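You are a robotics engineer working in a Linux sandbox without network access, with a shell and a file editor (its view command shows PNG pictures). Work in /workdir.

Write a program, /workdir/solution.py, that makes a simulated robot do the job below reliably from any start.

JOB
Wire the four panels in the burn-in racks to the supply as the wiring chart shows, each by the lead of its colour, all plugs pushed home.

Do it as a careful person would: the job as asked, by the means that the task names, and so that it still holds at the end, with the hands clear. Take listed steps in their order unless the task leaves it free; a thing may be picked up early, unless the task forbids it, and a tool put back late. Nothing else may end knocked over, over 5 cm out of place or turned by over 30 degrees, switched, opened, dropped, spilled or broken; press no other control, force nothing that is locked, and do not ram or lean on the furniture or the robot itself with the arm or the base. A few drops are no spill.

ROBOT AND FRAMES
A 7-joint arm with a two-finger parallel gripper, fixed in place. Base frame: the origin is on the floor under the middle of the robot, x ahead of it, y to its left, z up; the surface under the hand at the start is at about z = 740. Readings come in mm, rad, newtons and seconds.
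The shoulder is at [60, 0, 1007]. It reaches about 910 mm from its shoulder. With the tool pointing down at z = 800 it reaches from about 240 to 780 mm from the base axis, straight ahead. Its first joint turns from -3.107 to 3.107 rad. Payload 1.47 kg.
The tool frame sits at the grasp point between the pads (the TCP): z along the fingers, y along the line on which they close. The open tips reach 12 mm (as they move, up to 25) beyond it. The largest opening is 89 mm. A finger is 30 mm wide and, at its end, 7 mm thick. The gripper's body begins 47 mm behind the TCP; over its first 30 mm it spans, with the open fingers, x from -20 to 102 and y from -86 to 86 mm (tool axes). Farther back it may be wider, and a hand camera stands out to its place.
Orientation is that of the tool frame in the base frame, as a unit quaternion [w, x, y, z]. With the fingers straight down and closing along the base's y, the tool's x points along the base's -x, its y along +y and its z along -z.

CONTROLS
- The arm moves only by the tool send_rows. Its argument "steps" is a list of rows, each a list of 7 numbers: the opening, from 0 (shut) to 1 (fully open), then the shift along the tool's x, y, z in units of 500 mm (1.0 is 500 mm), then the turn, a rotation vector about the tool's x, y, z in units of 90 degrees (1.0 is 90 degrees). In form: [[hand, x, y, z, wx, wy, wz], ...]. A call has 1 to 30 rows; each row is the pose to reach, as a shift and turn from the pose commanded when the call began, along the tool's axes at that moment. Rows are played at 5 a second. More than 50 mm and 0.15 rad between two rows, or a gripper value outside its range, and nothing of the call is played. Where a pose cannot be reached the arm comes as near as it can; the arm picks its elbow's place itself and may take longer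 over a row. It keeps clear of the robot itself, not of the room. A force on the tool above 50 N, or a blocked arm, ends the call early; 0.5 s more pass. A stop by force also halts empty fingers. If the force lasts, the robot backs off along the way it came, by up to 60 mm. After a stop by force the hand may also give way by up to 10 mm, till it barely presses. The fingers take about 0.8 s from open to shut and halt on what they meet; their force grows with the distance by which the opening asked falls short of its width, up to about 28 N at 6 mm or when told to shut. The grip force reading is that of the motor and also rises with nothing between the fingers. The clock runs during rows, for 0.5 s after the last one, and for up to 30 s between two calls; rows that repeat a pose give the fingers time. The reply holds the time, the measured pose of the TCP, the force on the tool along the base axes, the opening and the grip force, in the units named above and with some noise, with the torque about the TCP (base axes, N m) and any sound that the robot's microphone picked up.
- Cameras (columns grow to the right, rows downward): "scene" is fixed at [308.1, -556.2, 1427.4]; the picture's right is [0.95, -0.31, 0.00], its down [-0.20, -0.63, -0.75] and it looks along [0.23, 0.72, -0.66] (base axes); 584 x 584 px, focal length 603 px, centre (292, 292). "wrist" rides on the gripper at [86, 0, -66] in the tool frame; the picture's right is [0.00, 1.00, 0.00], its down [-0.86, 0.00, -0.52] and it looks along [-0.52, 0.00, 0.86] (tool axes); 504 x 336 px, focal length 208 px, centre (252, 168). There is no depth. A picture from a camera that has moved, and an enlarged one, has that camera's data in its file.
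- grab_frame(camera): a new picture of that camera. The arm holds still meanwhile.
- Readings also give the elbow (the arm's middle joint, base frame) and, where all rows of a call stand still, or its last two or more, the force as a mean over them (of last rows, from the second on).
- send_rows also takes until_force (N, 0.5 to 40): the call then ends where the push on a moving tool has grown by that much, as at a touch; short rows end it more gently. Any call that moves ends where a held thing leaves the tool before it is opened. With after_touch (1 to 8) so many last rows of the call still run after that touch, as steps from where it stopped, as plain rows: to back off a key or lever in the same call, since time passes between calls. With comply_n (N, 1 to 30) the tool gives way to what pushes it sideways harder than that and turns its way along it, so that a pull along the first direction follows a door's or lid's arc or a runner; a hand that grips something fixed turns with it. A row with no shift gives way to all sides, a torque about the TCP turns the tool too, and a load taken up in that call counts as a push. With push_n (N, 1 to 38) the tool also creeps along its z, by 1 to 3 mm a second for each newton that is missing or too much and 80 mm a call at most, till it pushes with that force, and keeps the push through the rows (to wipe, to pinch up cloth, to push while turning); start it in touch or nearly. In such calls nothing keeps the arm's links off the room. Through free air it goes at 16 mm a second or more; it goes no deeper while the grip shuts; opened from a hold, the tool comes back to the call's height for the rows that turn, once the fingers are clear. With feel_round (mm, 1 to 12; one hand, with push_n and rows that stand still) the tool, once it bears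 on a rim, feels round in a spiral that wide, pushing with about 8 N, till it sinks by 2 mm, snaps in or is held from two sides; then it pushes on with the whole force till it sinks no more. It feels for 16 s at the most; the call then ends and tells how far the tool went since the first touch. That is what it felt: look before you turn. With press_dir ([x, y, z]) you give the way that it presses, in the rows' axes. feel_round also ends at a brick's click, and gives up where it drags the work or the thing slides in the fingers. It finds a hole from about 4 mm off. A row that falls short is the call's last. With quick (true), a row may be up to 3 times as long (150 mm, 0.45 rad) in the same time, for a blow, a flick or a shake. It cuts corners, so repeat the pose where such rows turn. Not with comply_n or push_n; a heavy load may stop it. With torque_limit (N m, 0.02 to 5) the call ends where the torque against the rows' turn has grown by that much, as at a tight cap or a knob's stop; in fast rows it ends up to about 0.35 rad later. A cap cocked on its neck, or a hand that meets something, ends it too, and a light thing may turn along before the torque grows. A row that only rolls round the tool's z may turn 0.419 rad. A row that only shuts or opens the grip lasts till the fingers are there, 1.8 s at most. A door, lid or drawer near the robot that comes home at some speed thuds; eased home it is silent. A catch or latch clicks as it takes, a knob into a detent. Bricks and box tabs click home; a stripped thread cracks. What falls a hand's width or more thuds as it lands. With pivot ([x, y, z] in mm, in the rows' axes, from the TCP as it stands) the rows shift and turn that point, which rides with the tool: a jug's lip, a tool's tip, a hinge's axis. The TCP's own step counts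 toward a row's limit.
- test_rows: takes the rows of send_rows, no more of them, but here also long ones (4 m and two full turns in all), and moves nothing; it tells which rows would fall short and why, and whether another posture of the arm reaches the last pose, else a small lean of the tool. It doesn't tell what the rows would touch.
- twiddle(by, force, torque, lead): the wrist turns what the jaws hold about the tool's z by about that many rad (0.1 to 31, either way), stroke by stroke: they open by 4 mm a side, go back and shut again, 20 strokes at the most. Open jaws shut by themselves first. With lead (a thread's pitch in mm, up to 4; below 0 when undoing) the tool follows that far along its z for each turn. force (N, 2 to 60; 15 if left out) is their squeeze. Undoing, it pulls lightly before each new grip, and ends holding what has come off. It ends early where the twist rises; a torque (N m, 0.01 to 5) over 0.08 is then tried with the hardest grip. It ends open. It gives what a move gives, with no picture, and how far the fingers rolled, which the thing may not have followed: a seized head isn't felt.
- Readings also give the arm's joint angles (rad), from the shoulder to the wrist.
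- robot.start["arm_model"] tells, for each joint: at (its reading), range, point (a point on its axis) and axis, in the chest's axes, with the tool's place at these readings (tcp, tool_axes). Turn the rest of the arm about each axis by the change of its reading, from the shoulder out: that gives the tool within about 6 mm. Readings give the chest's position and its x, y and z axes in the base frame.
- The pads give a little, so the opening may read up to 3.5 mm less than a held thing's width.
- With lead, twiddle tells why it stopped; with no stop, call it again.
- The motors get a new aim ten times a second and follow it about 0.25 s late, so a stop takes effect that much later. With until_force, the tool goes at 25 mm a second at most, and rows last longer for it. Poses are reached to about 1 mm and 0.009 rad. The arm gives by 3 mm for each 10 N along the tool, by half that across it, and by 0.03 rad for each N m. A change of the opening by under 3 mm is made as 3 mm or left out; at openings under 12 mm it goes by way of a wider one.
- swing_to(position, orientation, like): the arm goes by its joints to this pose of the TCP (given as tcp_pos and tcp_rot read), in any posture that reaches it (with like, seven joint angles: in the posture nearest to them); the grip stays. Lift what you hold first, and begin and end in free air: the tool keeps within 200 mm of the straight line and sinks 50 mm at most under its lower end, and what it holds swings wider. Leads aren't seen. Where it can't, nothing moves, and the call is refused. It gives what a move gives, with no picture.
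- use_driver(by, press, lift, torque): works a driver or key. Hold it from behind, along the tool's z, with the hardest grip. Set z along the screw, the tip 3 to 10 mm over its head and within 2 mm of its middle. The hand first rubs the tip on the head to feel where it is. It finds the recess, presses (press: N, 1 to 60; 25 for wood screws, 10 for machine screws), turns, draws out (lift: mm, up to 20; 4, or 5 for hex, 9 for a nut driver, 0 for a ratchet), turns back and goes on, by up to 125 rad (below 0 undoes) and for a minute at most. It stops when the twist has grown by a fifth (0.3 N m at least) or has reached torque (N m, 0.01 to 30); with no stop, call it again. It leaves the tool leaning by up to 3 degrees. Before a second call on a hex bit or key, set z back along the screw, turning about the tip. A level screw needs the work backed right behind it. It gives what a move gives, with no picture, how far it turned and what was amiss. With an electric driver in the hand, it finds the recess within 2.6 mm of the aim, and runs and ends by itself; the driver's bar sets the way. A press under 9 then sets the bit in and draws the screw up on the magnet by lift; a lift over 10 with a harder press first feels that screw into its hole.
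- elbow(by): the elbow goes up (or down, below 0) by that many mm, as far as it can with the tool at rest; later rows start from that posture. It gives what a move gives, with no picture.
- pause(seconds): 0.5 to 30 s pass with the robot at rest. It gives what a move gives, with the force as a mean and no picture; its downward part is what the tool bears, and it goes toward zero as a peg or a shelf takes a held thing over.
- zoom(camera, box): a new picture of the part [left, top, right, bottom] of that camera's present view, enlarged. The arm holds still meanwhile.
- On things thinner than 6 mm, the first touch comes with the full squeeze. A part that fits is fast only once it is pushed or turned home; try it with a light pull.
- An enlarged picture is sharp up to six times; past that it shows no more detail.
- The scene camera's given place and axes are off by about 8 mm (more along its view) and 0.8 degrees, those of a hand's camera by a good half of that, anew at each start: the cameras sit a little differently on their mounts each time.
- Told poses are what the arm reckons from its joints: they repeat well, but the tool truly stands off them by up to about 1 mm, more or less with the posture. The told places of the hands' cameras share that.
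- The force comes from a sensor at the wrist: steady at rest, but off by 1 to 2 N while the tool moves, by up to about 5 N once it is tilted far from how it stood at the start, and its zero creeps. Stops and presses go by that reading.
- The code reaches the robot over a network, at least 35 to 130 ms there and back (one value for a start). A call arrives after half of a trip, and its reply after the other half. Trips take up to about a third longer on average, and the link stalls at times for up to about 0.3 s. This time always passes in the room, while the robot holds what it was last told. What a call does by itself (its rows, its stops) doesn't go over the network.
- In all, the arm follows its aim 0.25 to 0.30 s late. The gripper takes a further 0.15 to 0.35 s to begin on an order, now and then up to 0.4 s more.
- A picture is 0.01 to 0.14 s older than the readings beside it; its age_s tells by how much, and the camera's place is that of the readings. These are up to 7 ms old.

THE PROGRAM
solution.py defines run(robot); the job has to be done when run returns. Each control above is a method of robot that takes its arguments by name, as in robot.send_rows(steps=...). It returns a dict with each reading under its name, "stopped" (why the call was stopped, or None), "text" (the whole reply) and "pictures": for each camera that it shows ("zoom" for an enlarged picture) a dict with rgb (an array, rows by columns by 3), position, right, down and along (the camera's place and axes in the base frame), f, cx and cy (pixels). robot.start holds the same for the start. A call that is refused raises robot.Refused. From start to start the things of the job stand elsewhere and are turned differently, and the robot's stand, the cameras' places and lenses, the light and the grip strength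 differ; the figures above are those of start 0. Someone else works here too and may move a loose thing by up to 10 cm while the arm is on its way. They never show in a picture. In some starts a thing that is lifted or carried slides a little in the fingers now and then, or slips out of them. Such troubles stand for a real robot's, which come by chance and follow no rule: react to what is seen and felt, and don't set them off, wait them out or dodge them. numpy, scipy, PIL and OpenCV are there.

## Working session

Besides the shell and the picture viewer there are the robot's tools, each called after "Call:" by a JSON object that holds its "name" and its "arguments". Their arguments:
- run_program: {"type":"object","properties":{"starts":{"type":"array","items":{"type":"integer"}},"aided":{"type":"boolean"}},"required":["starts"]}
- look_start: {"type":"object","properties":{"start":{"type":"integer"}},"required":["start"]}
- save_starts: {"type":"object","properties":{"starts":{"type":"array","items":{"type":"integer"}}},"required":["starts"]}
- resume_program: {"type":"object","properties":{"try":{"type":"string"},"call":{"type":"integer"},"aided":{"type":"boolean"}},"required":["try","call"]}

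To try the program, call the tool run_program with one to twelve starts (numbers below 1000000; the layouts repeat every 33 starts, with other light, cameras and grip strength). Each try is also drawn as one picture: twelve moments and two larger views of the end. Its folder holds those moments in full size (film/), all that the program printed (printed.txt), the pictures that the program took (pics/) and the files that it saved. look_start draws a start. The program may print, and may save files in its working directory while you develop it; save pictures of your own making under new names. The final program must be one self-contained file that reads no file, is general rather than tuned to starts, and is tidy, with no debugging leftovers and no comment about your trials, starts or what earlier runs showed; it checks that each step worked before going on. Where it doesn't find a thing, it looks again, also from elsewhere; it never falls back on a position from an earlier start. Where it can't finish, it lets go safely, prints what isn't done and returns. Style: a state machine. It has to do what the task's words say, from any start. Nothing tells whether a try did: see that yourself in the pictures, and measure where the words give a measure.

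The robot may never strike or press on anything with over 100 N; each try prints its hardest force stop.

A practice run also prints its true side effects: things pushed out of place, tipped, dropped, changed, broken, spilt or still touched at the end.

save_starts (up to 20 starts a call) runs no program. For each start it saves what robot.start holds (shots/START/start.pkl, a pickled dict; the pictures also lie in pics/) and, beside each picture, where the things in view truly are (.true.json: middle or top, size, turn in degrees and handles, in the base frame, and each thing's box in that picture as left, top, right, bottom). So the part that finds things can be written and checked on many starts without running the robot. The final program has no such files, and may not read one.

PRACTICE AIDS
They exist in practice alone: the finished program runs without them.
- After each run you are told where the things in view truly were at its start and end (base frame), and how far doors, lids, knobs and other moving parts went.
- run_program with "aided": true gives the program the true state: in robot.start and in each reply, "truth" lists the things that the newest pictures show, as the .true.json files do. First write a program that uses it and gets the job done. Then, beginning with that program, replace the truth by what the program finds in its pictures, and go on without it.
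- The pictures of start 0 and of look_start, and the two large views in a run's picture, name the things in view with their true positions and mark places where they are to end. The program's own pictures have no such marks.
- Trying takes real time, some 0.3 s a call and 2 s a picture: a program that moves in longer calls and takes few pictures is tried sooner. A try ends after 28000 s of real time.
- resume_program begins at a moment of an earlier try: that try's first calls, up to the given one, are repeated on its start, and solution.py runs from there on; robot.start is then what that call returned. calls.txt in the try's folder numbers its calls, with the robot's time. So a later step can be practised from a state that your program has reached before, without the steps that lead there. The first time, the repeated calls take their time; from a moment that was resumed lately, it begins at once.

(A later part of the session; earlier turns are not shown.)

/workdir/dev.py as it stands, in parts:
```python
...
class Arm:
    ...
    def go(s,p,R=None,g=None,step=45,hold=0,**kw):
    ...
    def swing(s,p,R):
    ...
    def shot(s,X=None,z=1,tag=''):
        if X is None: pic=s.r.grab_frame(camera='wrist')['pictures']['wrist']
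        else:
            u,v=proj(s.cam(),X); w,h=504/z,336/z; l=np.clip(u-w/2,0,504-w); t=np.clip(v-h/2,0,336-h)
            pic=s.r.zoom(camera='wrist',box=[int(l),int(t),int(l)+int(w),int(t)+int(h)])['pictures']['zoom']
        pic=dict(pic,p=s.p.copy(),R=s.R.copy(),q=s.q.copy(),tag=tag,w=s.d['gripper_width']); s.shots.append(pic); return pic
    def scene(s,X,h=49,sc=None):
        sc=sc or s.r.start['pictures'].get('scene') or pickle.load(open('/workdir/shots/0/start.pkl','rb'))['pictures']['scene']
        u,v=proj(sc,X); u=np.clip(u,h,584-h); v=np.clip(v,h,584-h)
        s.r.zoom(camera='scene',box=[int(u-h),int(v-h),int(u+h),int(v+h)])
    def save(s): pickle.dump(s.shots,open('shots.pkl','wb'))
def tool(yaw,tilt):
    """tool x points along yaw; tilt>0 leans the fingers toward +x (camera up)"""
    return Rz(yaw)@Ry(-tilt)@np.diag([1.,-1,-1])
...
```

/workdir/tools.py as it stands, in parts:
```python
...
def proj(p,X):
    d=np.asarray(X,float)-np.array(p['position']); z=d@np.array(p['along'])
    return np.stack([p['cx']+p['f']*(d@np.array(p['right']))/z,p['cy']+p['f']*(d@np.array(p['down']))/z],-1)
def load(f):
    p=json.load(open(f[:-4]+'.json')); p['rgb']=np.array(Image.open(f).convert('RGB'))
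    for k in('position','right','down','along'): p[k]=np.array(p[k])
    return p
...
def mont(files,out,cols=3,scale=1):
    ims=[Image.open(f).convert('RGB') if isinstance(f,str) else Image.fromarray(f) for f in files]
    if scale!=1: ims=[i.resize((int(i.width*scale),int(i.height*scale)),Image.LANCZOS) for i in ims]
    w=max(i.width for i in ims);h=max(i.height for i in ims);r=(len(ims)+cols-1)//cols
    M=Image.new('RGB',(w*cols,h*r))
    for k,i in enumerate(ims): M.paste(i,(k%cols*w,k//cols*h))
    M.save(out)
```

```bash
cd /workdir; head -30 runs/005_start0/printed.txt | cut -c1-200; ls runs/005_start0; python3 -c "
from tools import *
S=pickle.load(open('runs/005_start0/shots.pkl','rb'))
mont([s['rgb'] for s in S[::2]],'v/a.png',4,0.9)"
```

```text
swing [ 690.  -133.7  924.8] err [-0.2  -0.05 -0.39] [ 0.24  0.08 -0.02] None w 88.9 0.0 F [-0.4, 0.9, -0.8] [-0.18, -0.06, 0.04] []
    q [ 0.    0.61 -0.06  1.39 -0.53  1.17  1.74] [ 0.04  0.62 -0.12  1.38 -0.5   1.16  1.72]
swing [ 660.5 -119.   886.4] err [-0.14  0.08 -0.21] [-0.27  0.02 -0.02] None w 88.9 0.0 F [0.4, 1.6, -1.1] [-0.26, -0.01, -0.11] []
    q [-0.03  0.38 -0.04  1.93 -1.01  0.67  1.76] [-0.01  0.38 -0.06  1.93 -1.01  0.67  1.76]
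swing [ 682.6 -176.2  899.6] err [-0.08  0.12  0.09] [ 0.13 -0.06  0.14] None w 88.9 0.1 F [-0.7, 0.0, -0.2] [0.01, -0.11, 0.01] []
    q [-0.19  0.8  -0.05  1.07 -0.1   1.39  2.23] [-0.2   0.8  -0.05  1.06 -0.1   1.39  2.23]
swing [ 656.7 -182.1  865.6] err [0.47 0.11 0.12] [-0.04  0.2  -0.11] None w 88.9 0.1 F [0.5, 0.1, 0.0] [-0.01, 0.07, 0.0] []
    q [-0.29  0.52 -0.04  1.67  0.18  0.82  2.35] [-0.28  0.53 -0.05  1.66  0.18  0.83  2.35]
swing [ 684.3 -202.4  895.9] err [-0.49 -0.09 -0.38] [0.01 0.16 0.18] None w 88.9 0.1 F [0.0, 0.0, -0.2] [0.0, 0.0, 0.0] []
    q [-0.37  0.72  0.08  1.22 -0.06  1.21  1.46] [-0.35  0.72  0.06  1.22 -0.04  1.21  1.45]
swing [542.2  87.6 915.8] err [-0.36  0.64 -0.37] [-0.08 -0.    0.13] None w 88.9 0.0 F [0.1, 0.3, -0.3] [-0.03, 0.03, 0.0] []
    q [ 0.16  0.02 -0.    2.22  0.09  0.74  2.71] [0.08 0.02 0.08 2.22 0.09 0.74 2.72]
swing [569.6  60.2 915.8] err [ 0.04 -0.46 -0.27] [-0.1   0.29 -0.16] None w 88.9 0.2 F [-0.3, 0.0, 0.1] [-0.01, -0.04, -0.01] []
    q [ 0.08  0.13 -0.02  2.07  0.2   0.86  2.04] [0.01 0.13 0.06 2.06 0.18 0.86 2.05]
swing [569.6 189.8 915.8] err [-0.26  0.16 -0.47] [-0.07 -0.04 -0.13] None w 88.9 0.1 F [0.3, 0.6, 0.1] [-0.07, 0.03, -0.02] []
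    q [ 0.41  0.28  0.01  1.85 -0.21  1.01 -1.56] [ 0.39  0.28  0.03  1.85 -0.22  1.01 -1.55]
swing [543.9 161.4 894.8] err [-0.59  0.06 -0.03] [ 0.05 -0.12  0.09] None w 88.9 0.0 F [0.4, 1.0, -0.5] [-0.15, 0.05, -0.05] []
    q [ 0.37  0.12  0.02  2.17 -0.32  0.72 -2.  ] [ 0.33  0.12  0.06  2.17 -0.33  0.71 -2.  ]
swing [607.  107.  972.1] err [ 0.1   0.11 -0.13] [ 0.16  0.19 -0.12] None w 88.9 0.1 F [-0.4, -1.0, -0.3] [0.14, -0.06, -0.04] []
    q [ 0.03  0.27  0.    1.74  0.48  1.17 -1.74] [ 0.05  0.27 -0.03  1.73  0.49  1.17 -1.74]
swing [685.  353.5 909.9] err [ 0.8  -1.03  1.26] [-0.1  -0.03  0.07] None w 88.9 0.1 F [-1.8, -1.8, 0.4] [0.14, -0.18, -0.2] []
    q [ 0.27  0.77  0.09  1.29  0.85  0.98 -1.7 ] [ 0.27  0.77  0.09  1.28  0.84  0.99 -1.69]
refused [643.07 454.21 921.56] it found no way there; nothing moved
swing [634.8 343.  894.5] err [ 0.04 -0.09  0.34] [-0.06 -0.24  0.12] None w 88.9 0.0 F [-1.3, -1.3, 0.1] [0.08, -0.09, -0.06] []
    q [ 0.44  0.46  0.04  1.87  1.69  0.45 -2.07] [ 0.42  0.46  0.07  1.87  1.69  0.44 -2.08]
swing [641.4 354.4 903.7] err [ 0.95 -0.3  -0.49] [ 0.15 -0.03 -0.19] None w 88.9 0.1 F [-0.3, -0.2, -0.4] [0.05, -0.06, 0.0] []
    q [ 0.55  0.62 -0.05  1.44  0.21  0.88  2.49] [ 0.56  0.62 -0.07  1.44  0.23  0.87  2.48]
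swing [685.  342.7 903.7] err [-0.6   0.19  1.21] [-0.05 -0.18  0.14] None w 88.9 0.1 F [-0.4, -0.5, 0.0] [0.07, -0.06, -0.02] []
    q [0.38 0.87 0.09 0.98 0.18 1.18 1.95] [0.4  0.87 0.06 0.99 0.21 1.18 1.93]
swing [450.   0. 950.] err [-0.9 -0.5  0.2] [0.   0.11 0.  ] None w 88.9 0.1 F [-0.5, 0.0, 0.3] [0.0, -0.06, 0.0] []
calls.txt
film
film.png
pics
printed.txt
shots.pkl
solution.py
```

View /workdir/v/a.png

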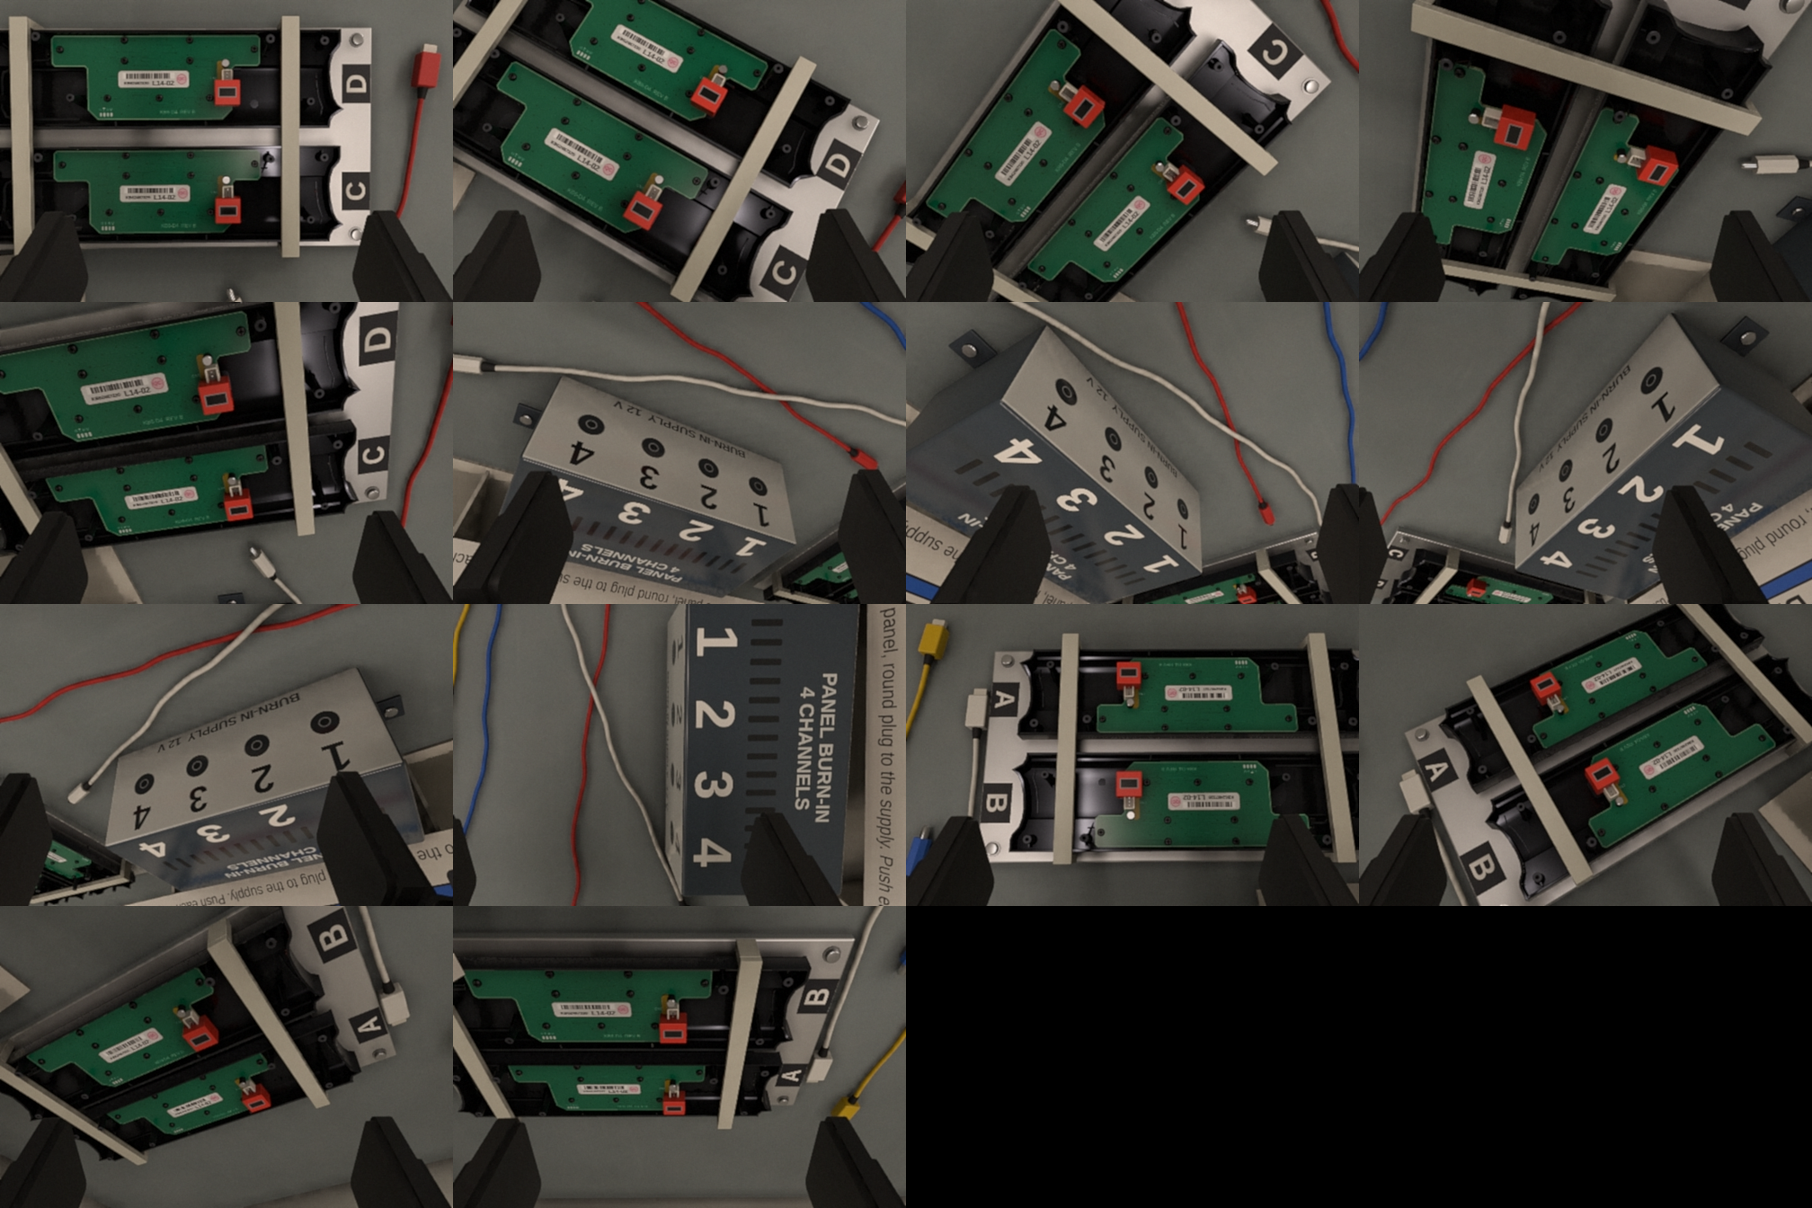

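```bash
cd /workdir; cat > ba0.py <<'E'
from tools import *
from kin import *
import cv2,sys
from scipy.optimize import least_squares
from scipy import ndimage as ndi
np.set_printoptions(precision=2,suppress=True,linewidth=170)
S=pickle.load(open('runs/005_start0/shots.pkl','rb'))
def slots(p):
    im=p['rgb'].astype(float); red=(im[...,0]-np.maximum(im[...,1],im[...,2]))/(im[...,0]+15)
    m=red>0.35; hole=ndi.binary_fill_holes(m)&~m; lab,n=ndi.label(hole); out=[]
    r=im[...,0]-(im[...,1]+im[...,2])/2
    for i in range(1,n+1):
        k=lab==i
        if k.sum()<15: continue
        d=ndi.binary_dilation(k,iterations=2); ring=ndi.binary_dilation(d,iterations=1)&~d
        w=np.clip(1-r/np.median(r[ring]),0,1)*d; w=np.clip((w-.2)/.6,0,1)
        v,u=ndi.center_of_mass(w); out.append((u+.5,v+.5))
    return out
def discs(p):
    g=p['rgb'].astype(float).mean(2); bg=ndi.grey_closing(g,size=(45,45)); rel=g/(bg+1)
    m=ndi.binary_fill_holes(rel<0.6); lab,n=ndi.label(m); out=[]
    for i,sl in enumerate(ndi.find_objects(lab),1):
        k=lab==i
        if not 40<k.sum()<2500: continue
        c=max(cv2.findContours(k.astype(np.uint8),0,1)[0],key=len)
        (u,v),(a,b),t=cv2.fitEllipse(c)
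        if abs(np.pi*(a+1)*(b+1)/4/k.sum()-1)>0.08: continue
        d=ndi.binary_dilation(k,iterations=2); w=np.maximum(np.clip((0.85-rel)/0.45,0,1)*d,ndi.binary_erosion(k,iterations=2))
        v,u=ndi.center_of_mass(w); out.append((u+.5,v+.5))
    return out
X0=np.array([[685,470,765],[685,388,765],[689,-128,762],[692,-212,760],[658,198,768],[657,150,770],[658,101,769],[658,52,768.]])
obs=[]
for k,p in enumerate(S):
    if k%2: continue
    for det,ids in((slots(p),range(4)),(discs(p),range(4,8))):
        if not det: continue
        for i in ids:
            if (X0[i]-p['position'])@p['along']<50 or np.linalg.norm(X0[i]-p['position'])>380: continue
            e=np.linalg.norm(np.array(det)-proj(p,X0[i]),axis=1)
            if e.min()<22: obs.append((k,i,det[e.argmin()]))
def fix(p,c):
    A=np.stack([p['right'],p['down'],p['along']],1); B=A@Rot.from_rotvec(c[3:6]/100).as_matrix()
    return dict(p,position=p['position']+A@c[:3],right=B[:,0],down=B[:,1],along=B[:,2],f=p['f']*(1+(c[6] if len(c)>6 else 0)/100))
def run(nc):
    def res(x):
        c=x[:nc];X=x[nc:].reshape(-1,3);o=[]
        for k,i,uv in obs:
            p=fix(S[k],c); e=proj(p,X[i])
            if nc>7:
                n=(e-[p['cx'],p['cy']])/p['f']; e=[p['cx'],p['cy']]+n*p['f']*(1+c[7]/100*(n@n))
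            o.append((e-uv)*np.linalg.norm(X[i]-p['position'])/p['f'])
        return np.ravel(o)
    r=least_squares(res,np.r_[np.zeros(nc),X0.ravel()],loss='soft_l1',f_scale=0.5)
    print(r.x[:nc],'rms',np.sqrt(np.mean(r.fun**2)),np.median(np.abs(r.fun))); print(r.x[nc:].reshape(-1,3))
    return r
if __name__=='__main__':
    r=run(6)
    for (k,i,uv),e in zip(obs,r.fun.reshape(-1,2)): print(k,i,e,end=';')
    print(); run(7); run(8)
E
python3 ba0.py
```

```text
[ 3.07  3.21 -6.87 -0.56  0.34  1.09] rms 0.20590287472787594 0.11274046649295165
[[ 687.16  484.23  775.92]
 [ 635.1   368.82  753.98]
 [ 687.05 -124.92  775.39]
 [ 686.49 -206.44  775.51]
 [ 657.26  201.18  780.12]
 [ 656.74  153.34  780.19]
 [ 656.1   105.58  780.34]
 [ 655.67   57.73  780.35]]
0 2 [-0.1  -0.02];0 3 [0.09 0.16];2 2 [ 0.11 -0.06];2 3 [ 0.18 -0.08];4 2 [0.22 0.29];4 3 [0.17 0.2 ];6 2 [-0.06 -0.05];6 3 [-0.1  -0.02];8 2 [ 0.06 -0.13];8 3 [-0.19 -0.13];10 4 [ 0.42 -0.21];10 5 [ 0.41 -0.17];10 6 [ 0.45 -0.1 ];10 7 [ 0.39 -0.07];12 4 [-0.67  0.18];12 5 [-0.52  0.09];12 6 [-0.27  0.06];12 7 [-0.22 -0.07];14 4 [-0.19  0.02];14 5 [-0.2  -0.03];14 6 [-0.3  -0.08];14 7 [-0.31 -0.06];16 4 [0.06 0.01];16 5 [0.06 0.1 ];16 6 [-0.01  0.1 ];16 7 [-0.06  0.22];18 6 [0.19 0.03];18 7 [ 0.21 -0.12];24 0 [0.02 0.12];26 0 [ 0.02 -0.12];
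[ 3.08  3.49 -6.07 -0.47  0.34  1.12 -1.09] rms 0.20382323500782937 0.1088836558146149
[[ 687.2   484.76  775.94]
 [ 659.65  386.76  722.67]
 [ 687.03 -124.59  775.55]
 [ 686.45 -206.66  775.7 ]
 [ 657.55  201.72  780.35]
 [ 657.14  153.55  780.29]
 [ 656.49  105.41  780.42]
 [ 655.98   57.22  780.51]]
[ 3.25  3.6  -8.17 -0.41  0.26  1.21 -0.06  7.74] rms 0.20243334559233528 0.11570128533634402
[[ 687.28  484.44  775.86]
 [ 662.25  391.17  880.42]
 [ 687.1  -124.75  775.5 ]
 [ 686.44 -206.55  775.63]
 [ 657.16  200.88  780.25]
 [ 656.92  153.31  780.19]
 [ 656.18  105.46  780.36]
 [ 655.43   57.79  780.45]]
```

```bash
cd /workdir; cat > geo0.py <<'E'
from ba0 import *
C0=np.array([3.07,3.21,-6.87,-0.56,0.34,1.09])
def ortho(p,o,ex,ey,w,h,s,grid=10):
    i,j=np.meshgrid((np.arange(int(w*s))+.5)/s,(np.arange(int(h*s))+.5)/s)
    X=np.array(o)+i[...,None]*np.array(ex)+j[...,None]*np.array(ey); uv=(proj(p,X)-.5).astype(np.float32)
    im=cv2.remap(p['rgb'],uv[...,0],uv[...,1],cv2.INTER_CUBIC); im=np.clip(im*1.5,0,255).astype(np.uint8)
    if grid:
      for a in range(0,w,grid):
        for b in range(0,h,grid): cv2.circle(im,(int(a*s),int(b*s)),1,(0,255,255),-1)
    return im
E
python3 -c "
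from geo0 import *
L=lambda n:fix(load(f'runs/003_start0/pics/{n}.png'),C0)
e=np.array([-0.0111,-1,0])
a=ortho(L('010_zoom'),np.array([656.44,129.46,780.25])-e*110+[0,0,50],e,[0,0,-1],220,100,3.6)
b=ortho(fix(S[6],C0),[687.05-20,-124.92+20,775.5],[1,0,0],[0,-1,0],40,40,9,5)
c=ortho(L('025_zoom'),[442-30,11+40,749],[1,0,0],[0,-1,0],60,80,5,5)
d=ortho(L('021_zoom'),[533-30,-225+40,749],[1,0,0],[0,-1,0],60,80,5,5)
f=ortho(fix(S[0],C0),[560,-70,743],[1,0,0],[0,-1,0],300,220,2.5,20)
M=np.zeros((950,1500,3),np.uint8)
for im,(x,y) in ((a,(0,0)),(b,(800,0)),(c,(800,400)),(d,(1120,400)),(f,(0,380))): M[y:y+im.shape[0],x:x+im.shape[1]]=im
Image.fromarray(M).save('v/a.png')
"
```

```text
(no output)
```

View /workdir/v/a.png

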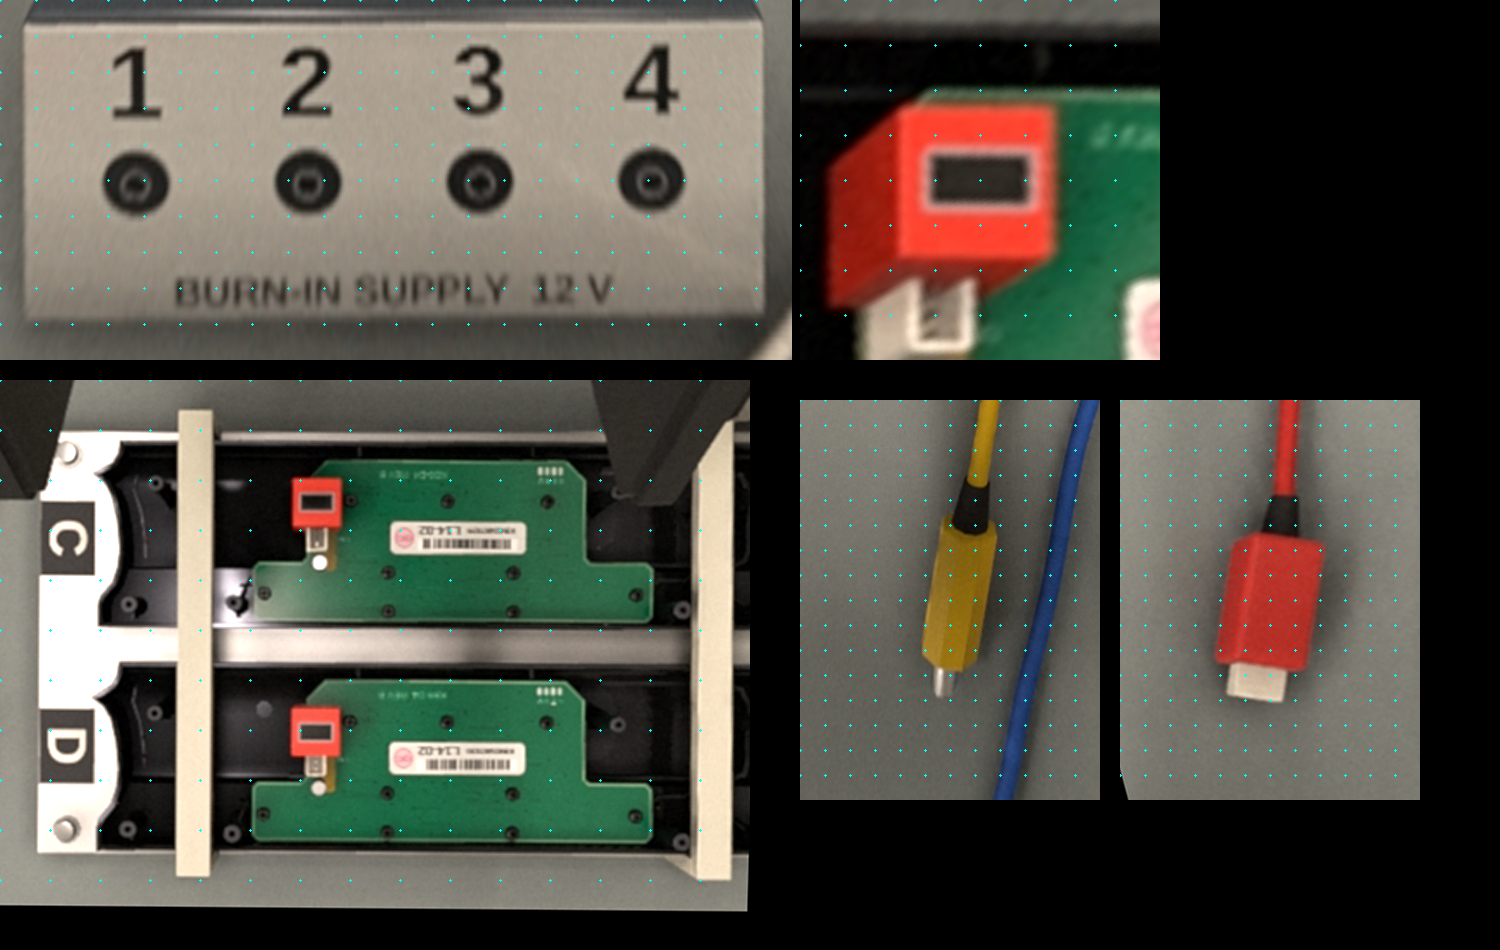

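```bash
cd /workdir; cat >> dev.py <<'E'
UP=np.array([0,0,1.])
def hdir(y): return np.array([np.cos(np.radians(y)),np.sin(np.radians(y)),0])
def pick(a,c,yaw,tilt,back,open_=28):
    f=hdir(yaw); R=tool(yaw,tilt); t=np.radians(abs(tilt))
    h=12*np.sin(t)+21*np.cos(t)+4
    p=np.array([c[0],c[1],740+h+0.8])-f*back
    a.swing(p+UP*70,R); a.go(p+UP*15,g=open_/89); a.shot(c,3,'pre'); a.go(p); a.go(p,g=0,hold=2); a.shot(c,3,'grip'); a.scene(c)
    # plug frame in tool
    P=np.stack([f,np.cross(UP,f),UP],1)
    held=(a.R.T@(np.array(c)-a.p),R.T@P)
    a.go(p+UP*40); a.shot(a.p+a.R@held[0],3,'lift')
    return held
E
cat kin.py dev.py > solution.py; cat >> solution.py <<'E'
def run(robot):
    a=Arm(robot)
    c,P=pick(a,[533,-225.5,746],-99,65,12)
    a.go(a.cp+UP*70)
    S=np.array([687.05,-124.92,775.4]); f=-UP; u=hdir(-90.4)
    R=np.stack([f,np.cross(u,f),u],1)@P.T
    home=S+UP*12.5-R@c
    a.go(home+UP*70,R); a.go(home+UP*12); a.shot(S,3,'above'); a.scene(S)
    a.go(home-UP*3,until_force=3); a.shot(S,3,'touch'); a.scene(S)
    print('depth left',(a.p-home))
    a.go(home-UP*8,until_force=25); a.shot(S,3,'push'); a.scene(S)
    print('depth left',(a.p-home))
    print(robot.pause(seconds=0.5)['text'])
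    a.go(a.cp+UP*3); a.go(a.cp,g=30/89,hold=2); a.go(a.cp-R[:,2]*50);  a.shot(S,3,'after'); a.scene(S)
    a.save()
E
```

```text
(no output)
```

Call:
{"name": "run_program", "arguments": {"starts": [0], "aided": true}}

```text
start 0: the program ran to its end; ended at 26 s after 26 calls; force stops 0; side effects: none; picture: runs/006_start0/film.png
truly, at the start (base frame, mm): red test lead middle [572.0, 33.0, 742.0]; flat red plug middle [533.0, -225.0, 746.0], turned -122.0 degrees; round red plug middle [609.0, 292.0, 746.0], turned -7.0 degrees; yellow test lead middle [483.0, 270.0, 742.0]; flat yellow plug middle [524.0, 527.0, 746.0], turned -150.0 degrees; round yellow plug middle [442.0, 11.0, 746.0], turned -7.0 degrees; blue test lead middle [481.0, 99.0, 742.0]; flat blue plug middle [430.0, -157.0, 746.0], turned -135.0 degrees; round blue plug middle [532.0, 356.0, 746.0], turned -10.0 degrees; white test lead middle [595.0, 208.0, 743.0]; flat white plug middle [567.0, 464.0, 746.0], turned 15.0 degrees; round white plug middle [677.0, -38.0, 746.0], turned -160.0 degrees
truly, at the end (base frame, mm): red test lead middle [576.0, 33.0, 751.0]; flat red plug middle [689.0, -107.0, 774.0], turned -55.0 degrees; yellow test lead middle [483.0, 270.0, 742.0]; round yellow plug middle [442.0, 11.0, 746.0], turned -7.0 degrees; blue test lead middle [481.0, 99.0, 742.0]; flat blue plug middle [430.0, -157.0, 746.0], turned -135.0 degrees; white test lead middle [595.0, 209.0, 743.0]; round white plug middle [677.0, -38.0, 746.0], turned -160.0 degrees; wiring chart middle [882.0, 126.0, 908.0], turned -87.0 degrees
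01  0.56 -0.03  1.97 -1.19  1.28  2.5 ] [ 0.05  0.56 -0.08  1.97 -1.18  1.26  2.49]
go [ 534.9 -213.6  779.6] err [-0.28 -0.25  0.25] [-0.11 -0.01  0.07] None w 27.5 0.0 F [-2.4, 1.2, -1.6] [-0.27, -0.11, 0.34] []
go [ 534.9 -213.6  764.6] err [-0.08  0.15  0.15] [-0.15 -0.05 -0.  ] None w 27.5 0.0 F [-2.4, 0.7, -1.8] [-0.28, -0.12, 0.33] []
go [ 534.9 -213.6  764.6] err [-0.38  0.15  0.05] [-0.21  0.02 -0.04] None w 15.2 28.2 F [-2.1, 0.7, -0.7] [-0.26, -0.13, 0.34] ['mean force: [-2.23, 0.97, -1.17]']
go [ 534.9 -213.6  804.6] err [-0.48  0.05  0.45] [-0.08  0.01 -0.05] None w 15.2 27.5 F [-2.6, 1.1, -1.8] [-0.28, -0.14, 0.37] []
go [ 534.9 -213.6  874.6] err [-0.58  0.55  0.05] [-0.03  0.05  0.02] None w 15.2 27.9 F [-2.4, 0.9, -1.7] [-0.24, -0.11, 0.33] []
go [ 686.5 -143.6  869.9] err [ 0.18 -0.04  0.28] [-0.01  0.09  0.  ] None w 14.7 27.6 F [-1.0, -0.8, 0.1] [0.09, -0.13, -0.05] []
go [ 686.5 -143.6  811.9] err [-0.02  0.26  1.08] [-0.01  0.05  0.16] None w 14.7 27.4 F [-0.9, -1.0, 0.6] [0.08, -0.14, -0.07] []
go [ 686.5 -143.6  796.9] err [ 0.18 -0.04 10.78] [-0.01  0.09  0.  ] stopped in row 1: the force on the tool changed by as much as was asked; the commanded pose now lies on the row's line, as far along as the tool got w 14.7 28.0 F [-0.7, -0.9, 1.0] [0.13, -0.15, -0.08] ["stopped in row 1: the force on the tool changed by as much as was asked; the commanded pose now lies on the row's line, as far along as the tool got"]
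depth left [ 0.18 -0.04  7.78]
go [ 686.5 -143.6  791.9] err [ 0.38 -0.34 14.68] [ 0.75 -0.35  0.42] None w 14.7 28.0 F [-11.2, 0.1, 23.0] [0.52, 0.11, 0.13] []
depth left [ 0.38 -0.34  6.68]
clock: 21.5
tcp_pos: [686.8, -143.9, 806.5]
tcp_rot: [-0.159, 0.69, -0.689, -0.156]
wrist_force: [-11.4, 0.0, 23.0]
mean force: [-11.15, 0.0, 22.87]
wrist_torque: [0.54, 0.1, 0.11]
gripper_width: 14.7
grasp_force: 28.4
joint angles: [-0.583, 0.944, 0.361, 1.176, 0.141, 1.21, 1.168]
elbow: [292.1, -131.0, 1139.0]
chest position: [-0.7, 0.1, 1007.1]
chest axes: [[1.0, 0.0, 0.0008], [0.0, 1.0, -0.0001], [-0.0008, 0.0001, 1.0]]
go [ 686.9 -143.9  809.6] err [-0.1  0.1 -3.1] [-0.16  0.04 -0.16] None w 14.7 27.7 F [-8.5, -0.1, 18.9] [0.44, 0.09, 0.09] []
go [ 686.9 -143.9  809.6] err [ 0.7 -0.4 -3.9] [-0.16  0.04 -0.16] None w 29.9 0.0 F [-1.0, -0.9, 0.6] [0.07, -0.13, -0.06] ['mean force: [-1.16, -0.85, 0.94]']
go [ 686.8 -165.   854.9] err [ -0.45   1.53 -15.32] [-0.49  0.21 -0.2 ] None w 29.9 0.0 F [-0.9, -0.8, -0.2] [0.13, -0.11, -0.05] []
```

```bash
cd /workdir; cat > show.py <<'E'
import sys
from tools import *
d=sys.argv[1]; 
if not os.path.isdir(d): d=glob.glob(f'runs/{int(d):03d}_*')[0]
f=[x for x in sorted(glob.glob(d+'/pics/*.png')) if '/000_' not in x]
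if len(sys.argv)>2: f=eval('f'+sys.argv[2]) if ':' in sys.argv[2] else [f[i] for i in eval(sys.argv[2])]
ims=[]
for x in f:
    i=Image.open(x).convert('RGB')
    if i.height>400: i=i.resize((336,336),Image.LANCZOS)
    a=np.array(i).astype(float); a=np.clip(a*min(2,200/np.percentile(a,98)),0,255).astype(np.uint8)
    import cv2; cv2.putText(a,os.path.basename(x)[:3],(4,16),0,0.5,(0,255,255)); ims.append(a)
rows=[];cur=[];W=1520
for a in ims:
    if sum(c.shape[1] for c in cur)+a.shape[1]>W: rows.append(cur);cur=[]
    cur.append(a)
rows.append(cur)
M=np.zeros((336*len(rows),W,3),np.uint8)
for r,c in enumerate(rows):
    x=0
    for a in c: M[r*336:r*336+a.shape[0],x:x+a.shape[1]]=a; x+=a.shape[1]
Image.fromarray(M).save('v/a.png'); print(len(f))
E
python3 show.py 6
```

```text
12
```

View /workdir/v/a.png

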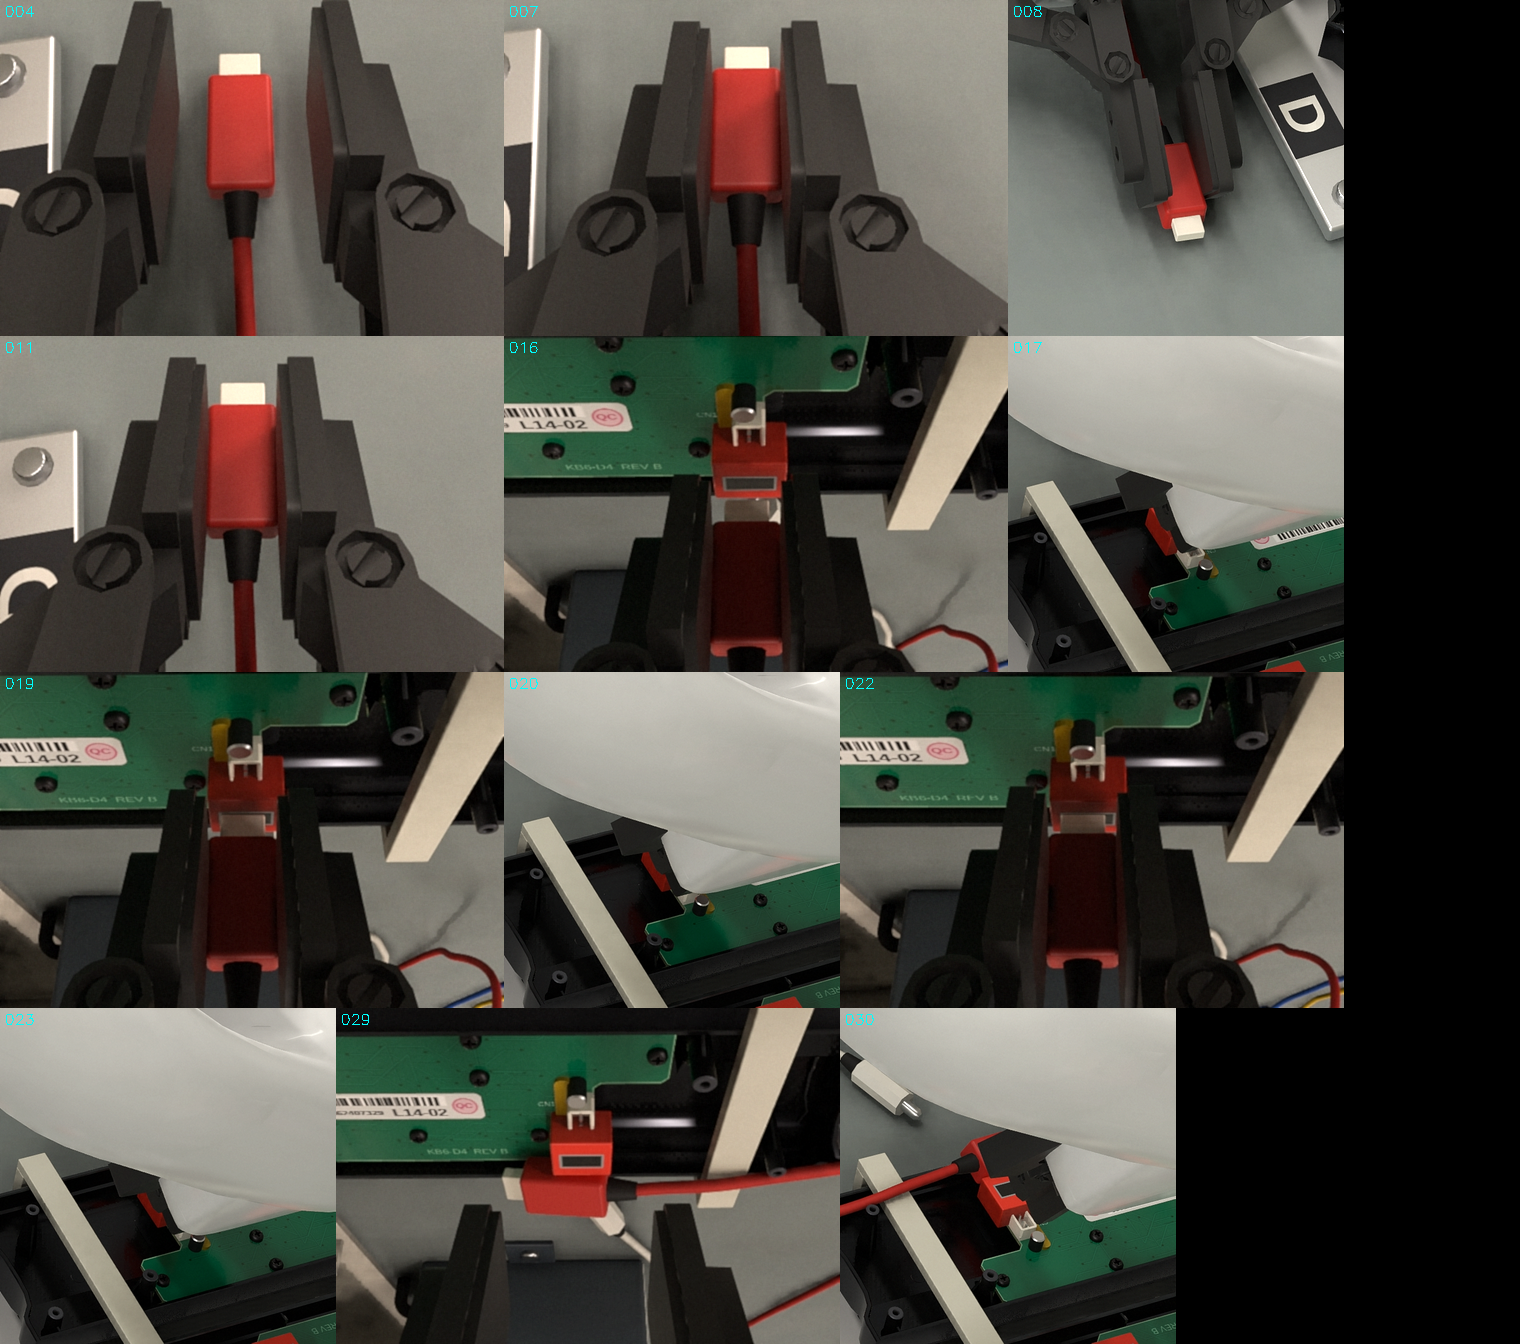

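```bash
cd /workdir; cat runs/006_start0/calls.txt | head -20 | tr '\n' ';'; cat kin.py dev.py > solution.py; cat >> solution.py <<'E'
def run(robot):
    robot.start.setdefault('arm_model',pickle.load(open('/workdir/shots/0/start.pkl','rb'))['arm_model'])
    a=Arm(robot); a.g=0
    S=np.array([687.05,-124.92,775.4]); home=np.array([686.5,-143.6,799.9])
    a.go(a.cp+[1.5,1.0,0])
    a.go(a.cp-UP*10,until_force=3); print('left',a.p-home)
    pd=(a.cR.T@-UP).tolist()
    a.go(a.cp,hold=2,push_n=20,feel_round=4,press_dir=pd); print('left',a.p-home); a.shot(S,3,'push')
    a.go(a.cp,hold=5,push_n=28,press_dir=pd); print('left',a.p-home); a.shot(S,3,'push')
    a.go(a.cp+UP*2); a.go(a.cp,g=30/89,hold=2); a.go(a.cp-a.cR[:,2]*30);  a.shot(S,3,'after')
    a.save()
E
```

```text
1 6.3 s swing_to;2 7.9 s send_rows;3 8.0 s zoom;4 8.9 s send_rows;5 10.6 s send_rows;6 10.7 s zoom;7 10.7 s zoom;8 11.8 s send_rows;9 11.8 s zoom;10 12.9 s send_rows;11 16.0 s send_rows;12 17.1 s send_rows;13 17.2 s zoom;14 17.4 s zoom;15 18.6 s send_rows;16 18.7 s zoom;17 18.8 s zoom;18 20.0 s send_rows;19 20.1 s zoom;20 20.2 s zoom;
```

Call:
{"name": "resume_program", "arguments": {"try": "runs/006_start0", "call": 12}}

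```text
start 0: the program ran to its end; ended at 32 s after 10 calls; force stops 0; side effects: none; picture: runs/007_start0/film.png
truly, at the start (base frame, mm): red test lead middle [572.0, 33.0, 742.0]; flat red plug middle [533.0, -225.0, 746.0], turned -122.0 degrees; round red plug middle [609.0, 292.0, 746.0], turned -7.0 degrees; yellow test lead middle [483.0, 270.0, 742.0]; flat yellow plug middle [524.0, 527.0, 746.0], turned -150.0 degrees; round yellow plug middle [442.0, 11.0, 746.0], turned -7.0 degrees; blue test lead middle [481.0, 99.0, 742.0]; flat blue plug middle [430.0, -157.0, 746.0], turned -135.0 degrees; round blue plug middle [532.0, 356.0, 746.0], turned -10.0 degrees; white test lead middle [595.0, 208.0, 743.0]; flat white plug middle [567.0, 464.0, 746.0], turned 15.0 degrees; round white plug middle [677.0, -38.0, 746.0], turned -160.0 degrees
truly, at the end (base frame, mm): red test lead middle [611.0, 40.0, 794.0]; flat red plug middle [685.0, -125.0, 789.0], turned -89.0 degrees; yellow test lead middle [483.0, 270.0, 742.0]; round yellow plug middle [442.0, 11.0, 746.0], turned -7.0 degrees; blue test lead middle [481.0, 99.0, 742.0]; flat blue plug middle [430.0, -157.0, 746.0], turned -135.0 degrees; white test lead middle [595.0, 209.0, 743.0]; round white plug middle [677.0, -38.0, 746.0], turned -160.0 degrees; wiring chart middle [882.0, 126.0, 908.0], turned -87.0 degrees
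go [ 687.7 -142.4  812.8] err [ 0.1 -0.5 -1.2] [ 0.02  0.02 -0.08] None w 14.7 27.8 F [-0.8, -1.3, 0.1] [0.14, -0.11, -0.05] []
go [ 687.7 -142.4  802.8] err [ 0.1 -0.5  4.5] [ 0.02  0.02 -0.08] stopped in row 1: the force on the tool changed by as much as was asked; the commanded pose now lies on the row's line, as far along as the tool got w 14.7 28.3 F [-0.7, -0.9, 0.7] [0.14, -0.07, -0.04] ["stopped in row 1: the force on the tool changed by as much as was asked; the commanded pose now lies on the row's line, as far along as the tool got"]
left [1.3 0.7 7.4]
go [ 687.8 -142.9  807.3] err [-1.8 -1.7 -7.5] [ 2.81 -0.2   0.87] stopped in row 3: it sank and bears again, or is held from two sides; the commanded pose is now the measured one w 14.7 28.3 F [-1.0, -1.2, 1.1] [0.06, -0.14, -0.1] ['mean force: [-1.93, -0.79, 8.62]', 'the tool went since the first touch: [-1.9, -1.7, -7.4]', 'heard: snap', 'stopped in row 3: it sank and bears again, or is held from two sides; the commanded pose is now the measured one']
left [-0.5 -1.  -0.1]
go [ 686.  -144.6  799.8] err [ 0.4 -0.4 -0.5] [ 0.77 -0.25  0.69] None w 14.7 27.5 F [-17.0, -0.3, 28.8] [0.6, 0.24, 0.16] ['mean force: [-13.38, -0.32, 22.1]']
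left [-0.1 -1.4 -0.6]
go [ 686.4 -145.   801.3] err [ 0.   0.  -1.9] [ 0.    0.04 -0.16] None w 14.7 28.0 F [-15.7, -0.2, 25.9] [0.53, 0.22, 0.15] []
go [ 686.4 -145.   801.3] err [-0.1  0.  -1.8] [ 0.16  0.2  -0.12] None w 29.9 0.1 F [-1.0, -1.0, 0.5] [0.09, -0.13, -0.08] ['mean force: [-1.27, -0.91, 0.54]']
go [ 686.5 -159.4  827.6] err [ -0.33   1.15 -17.64] [-0.85  0.49 -0.63] None w 29.9 0.1 F [-1.3, -1.4, 0.6] [0.13, -0.16, -0.09] []
```

```bash
cd /workdir; python3 show.py 7; cat kin.py dev.py > solution.py; cat >> solution.py <<'E'
def run(robot):
    a=Arm(robot)
    # flat blue, reversed, into D
    c,P=pick(a,[430,-157.5,746],-102,60,10.5); c[1]=0
    a.go(a.cp+UP*70)
    S=np.array([686.49,-206.44,775.5]); f=-UP; u=hdir(89.6)
    R=np.stack([f,np.cross(u,f),u],1)@P.T
    home=S+UP*12.5-R@c
    a.go([600,-200,900],tool(0,0))
    a.go(home+UP*70,R); a.go(home+UP*12); a.shot(S,3,'above'); a.scene(S)
    a.go(home-UP*3,until_force=3); print('left',a.p-home)
    a.go(a.cp,hold=2,push_n=20,feel_round=4,press_dir=(a.cR.T@-UP).tolist()); print('left',a.p-home); a.shot(S,3,'push')
    a.go(a.cp+UP*15,until_force=5); print('left',a.p-home); a.shot(S,3,'pull')
    a.go(a.cp-UP*15,until_force=10); print('left',a.p-home)
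    a.go(a.cp,g=30/89,hold=2); a.go(a.cp-a.cR[:,2]*40);  a.shot(S,3,'after'); a.scene(S); a.go(a.cp+UP*80)
    # round yellow into 3
    c,P=pick(a,[442,11,746],-100.5,30,3); c[1]=0
    a.go(a.cp+UP*70)
    S=np.array([656.1,105.58,780.3]); f=hdir(-0.64); u=UP
    R=np.stack([f,np.cross(u,f),u],1)@P.T
    home=S-f*13-R@c
    a.go(home-f*70+UP*40,R); a.go(home-f*15); a.shot(S,3,'above'); a.scene(S)
    a.go(home+f*3,until_force=3); print('left',a.p-home)
    a.go(a.cp,hold=2,push_n=20,feel_round=4,press_dir=(a.cR.T@f).tolist()); print('left',a.p-home); a.shot(S,3,'push'); a.scene(S)
    a.go(a.cp-f*15,until_force=5); print('left',a.p-home); a.shot(S,3,'pull')
    a.go(a.cp+f*15,until_force=10); print('left',a.p-home)
    a.go(a.cp,g=25/89,hold=2); a.go(a.cp+UP*60);  a.shot(S,3,'after'); a.scene(S)
    a.save()
E
```

```text
3
```

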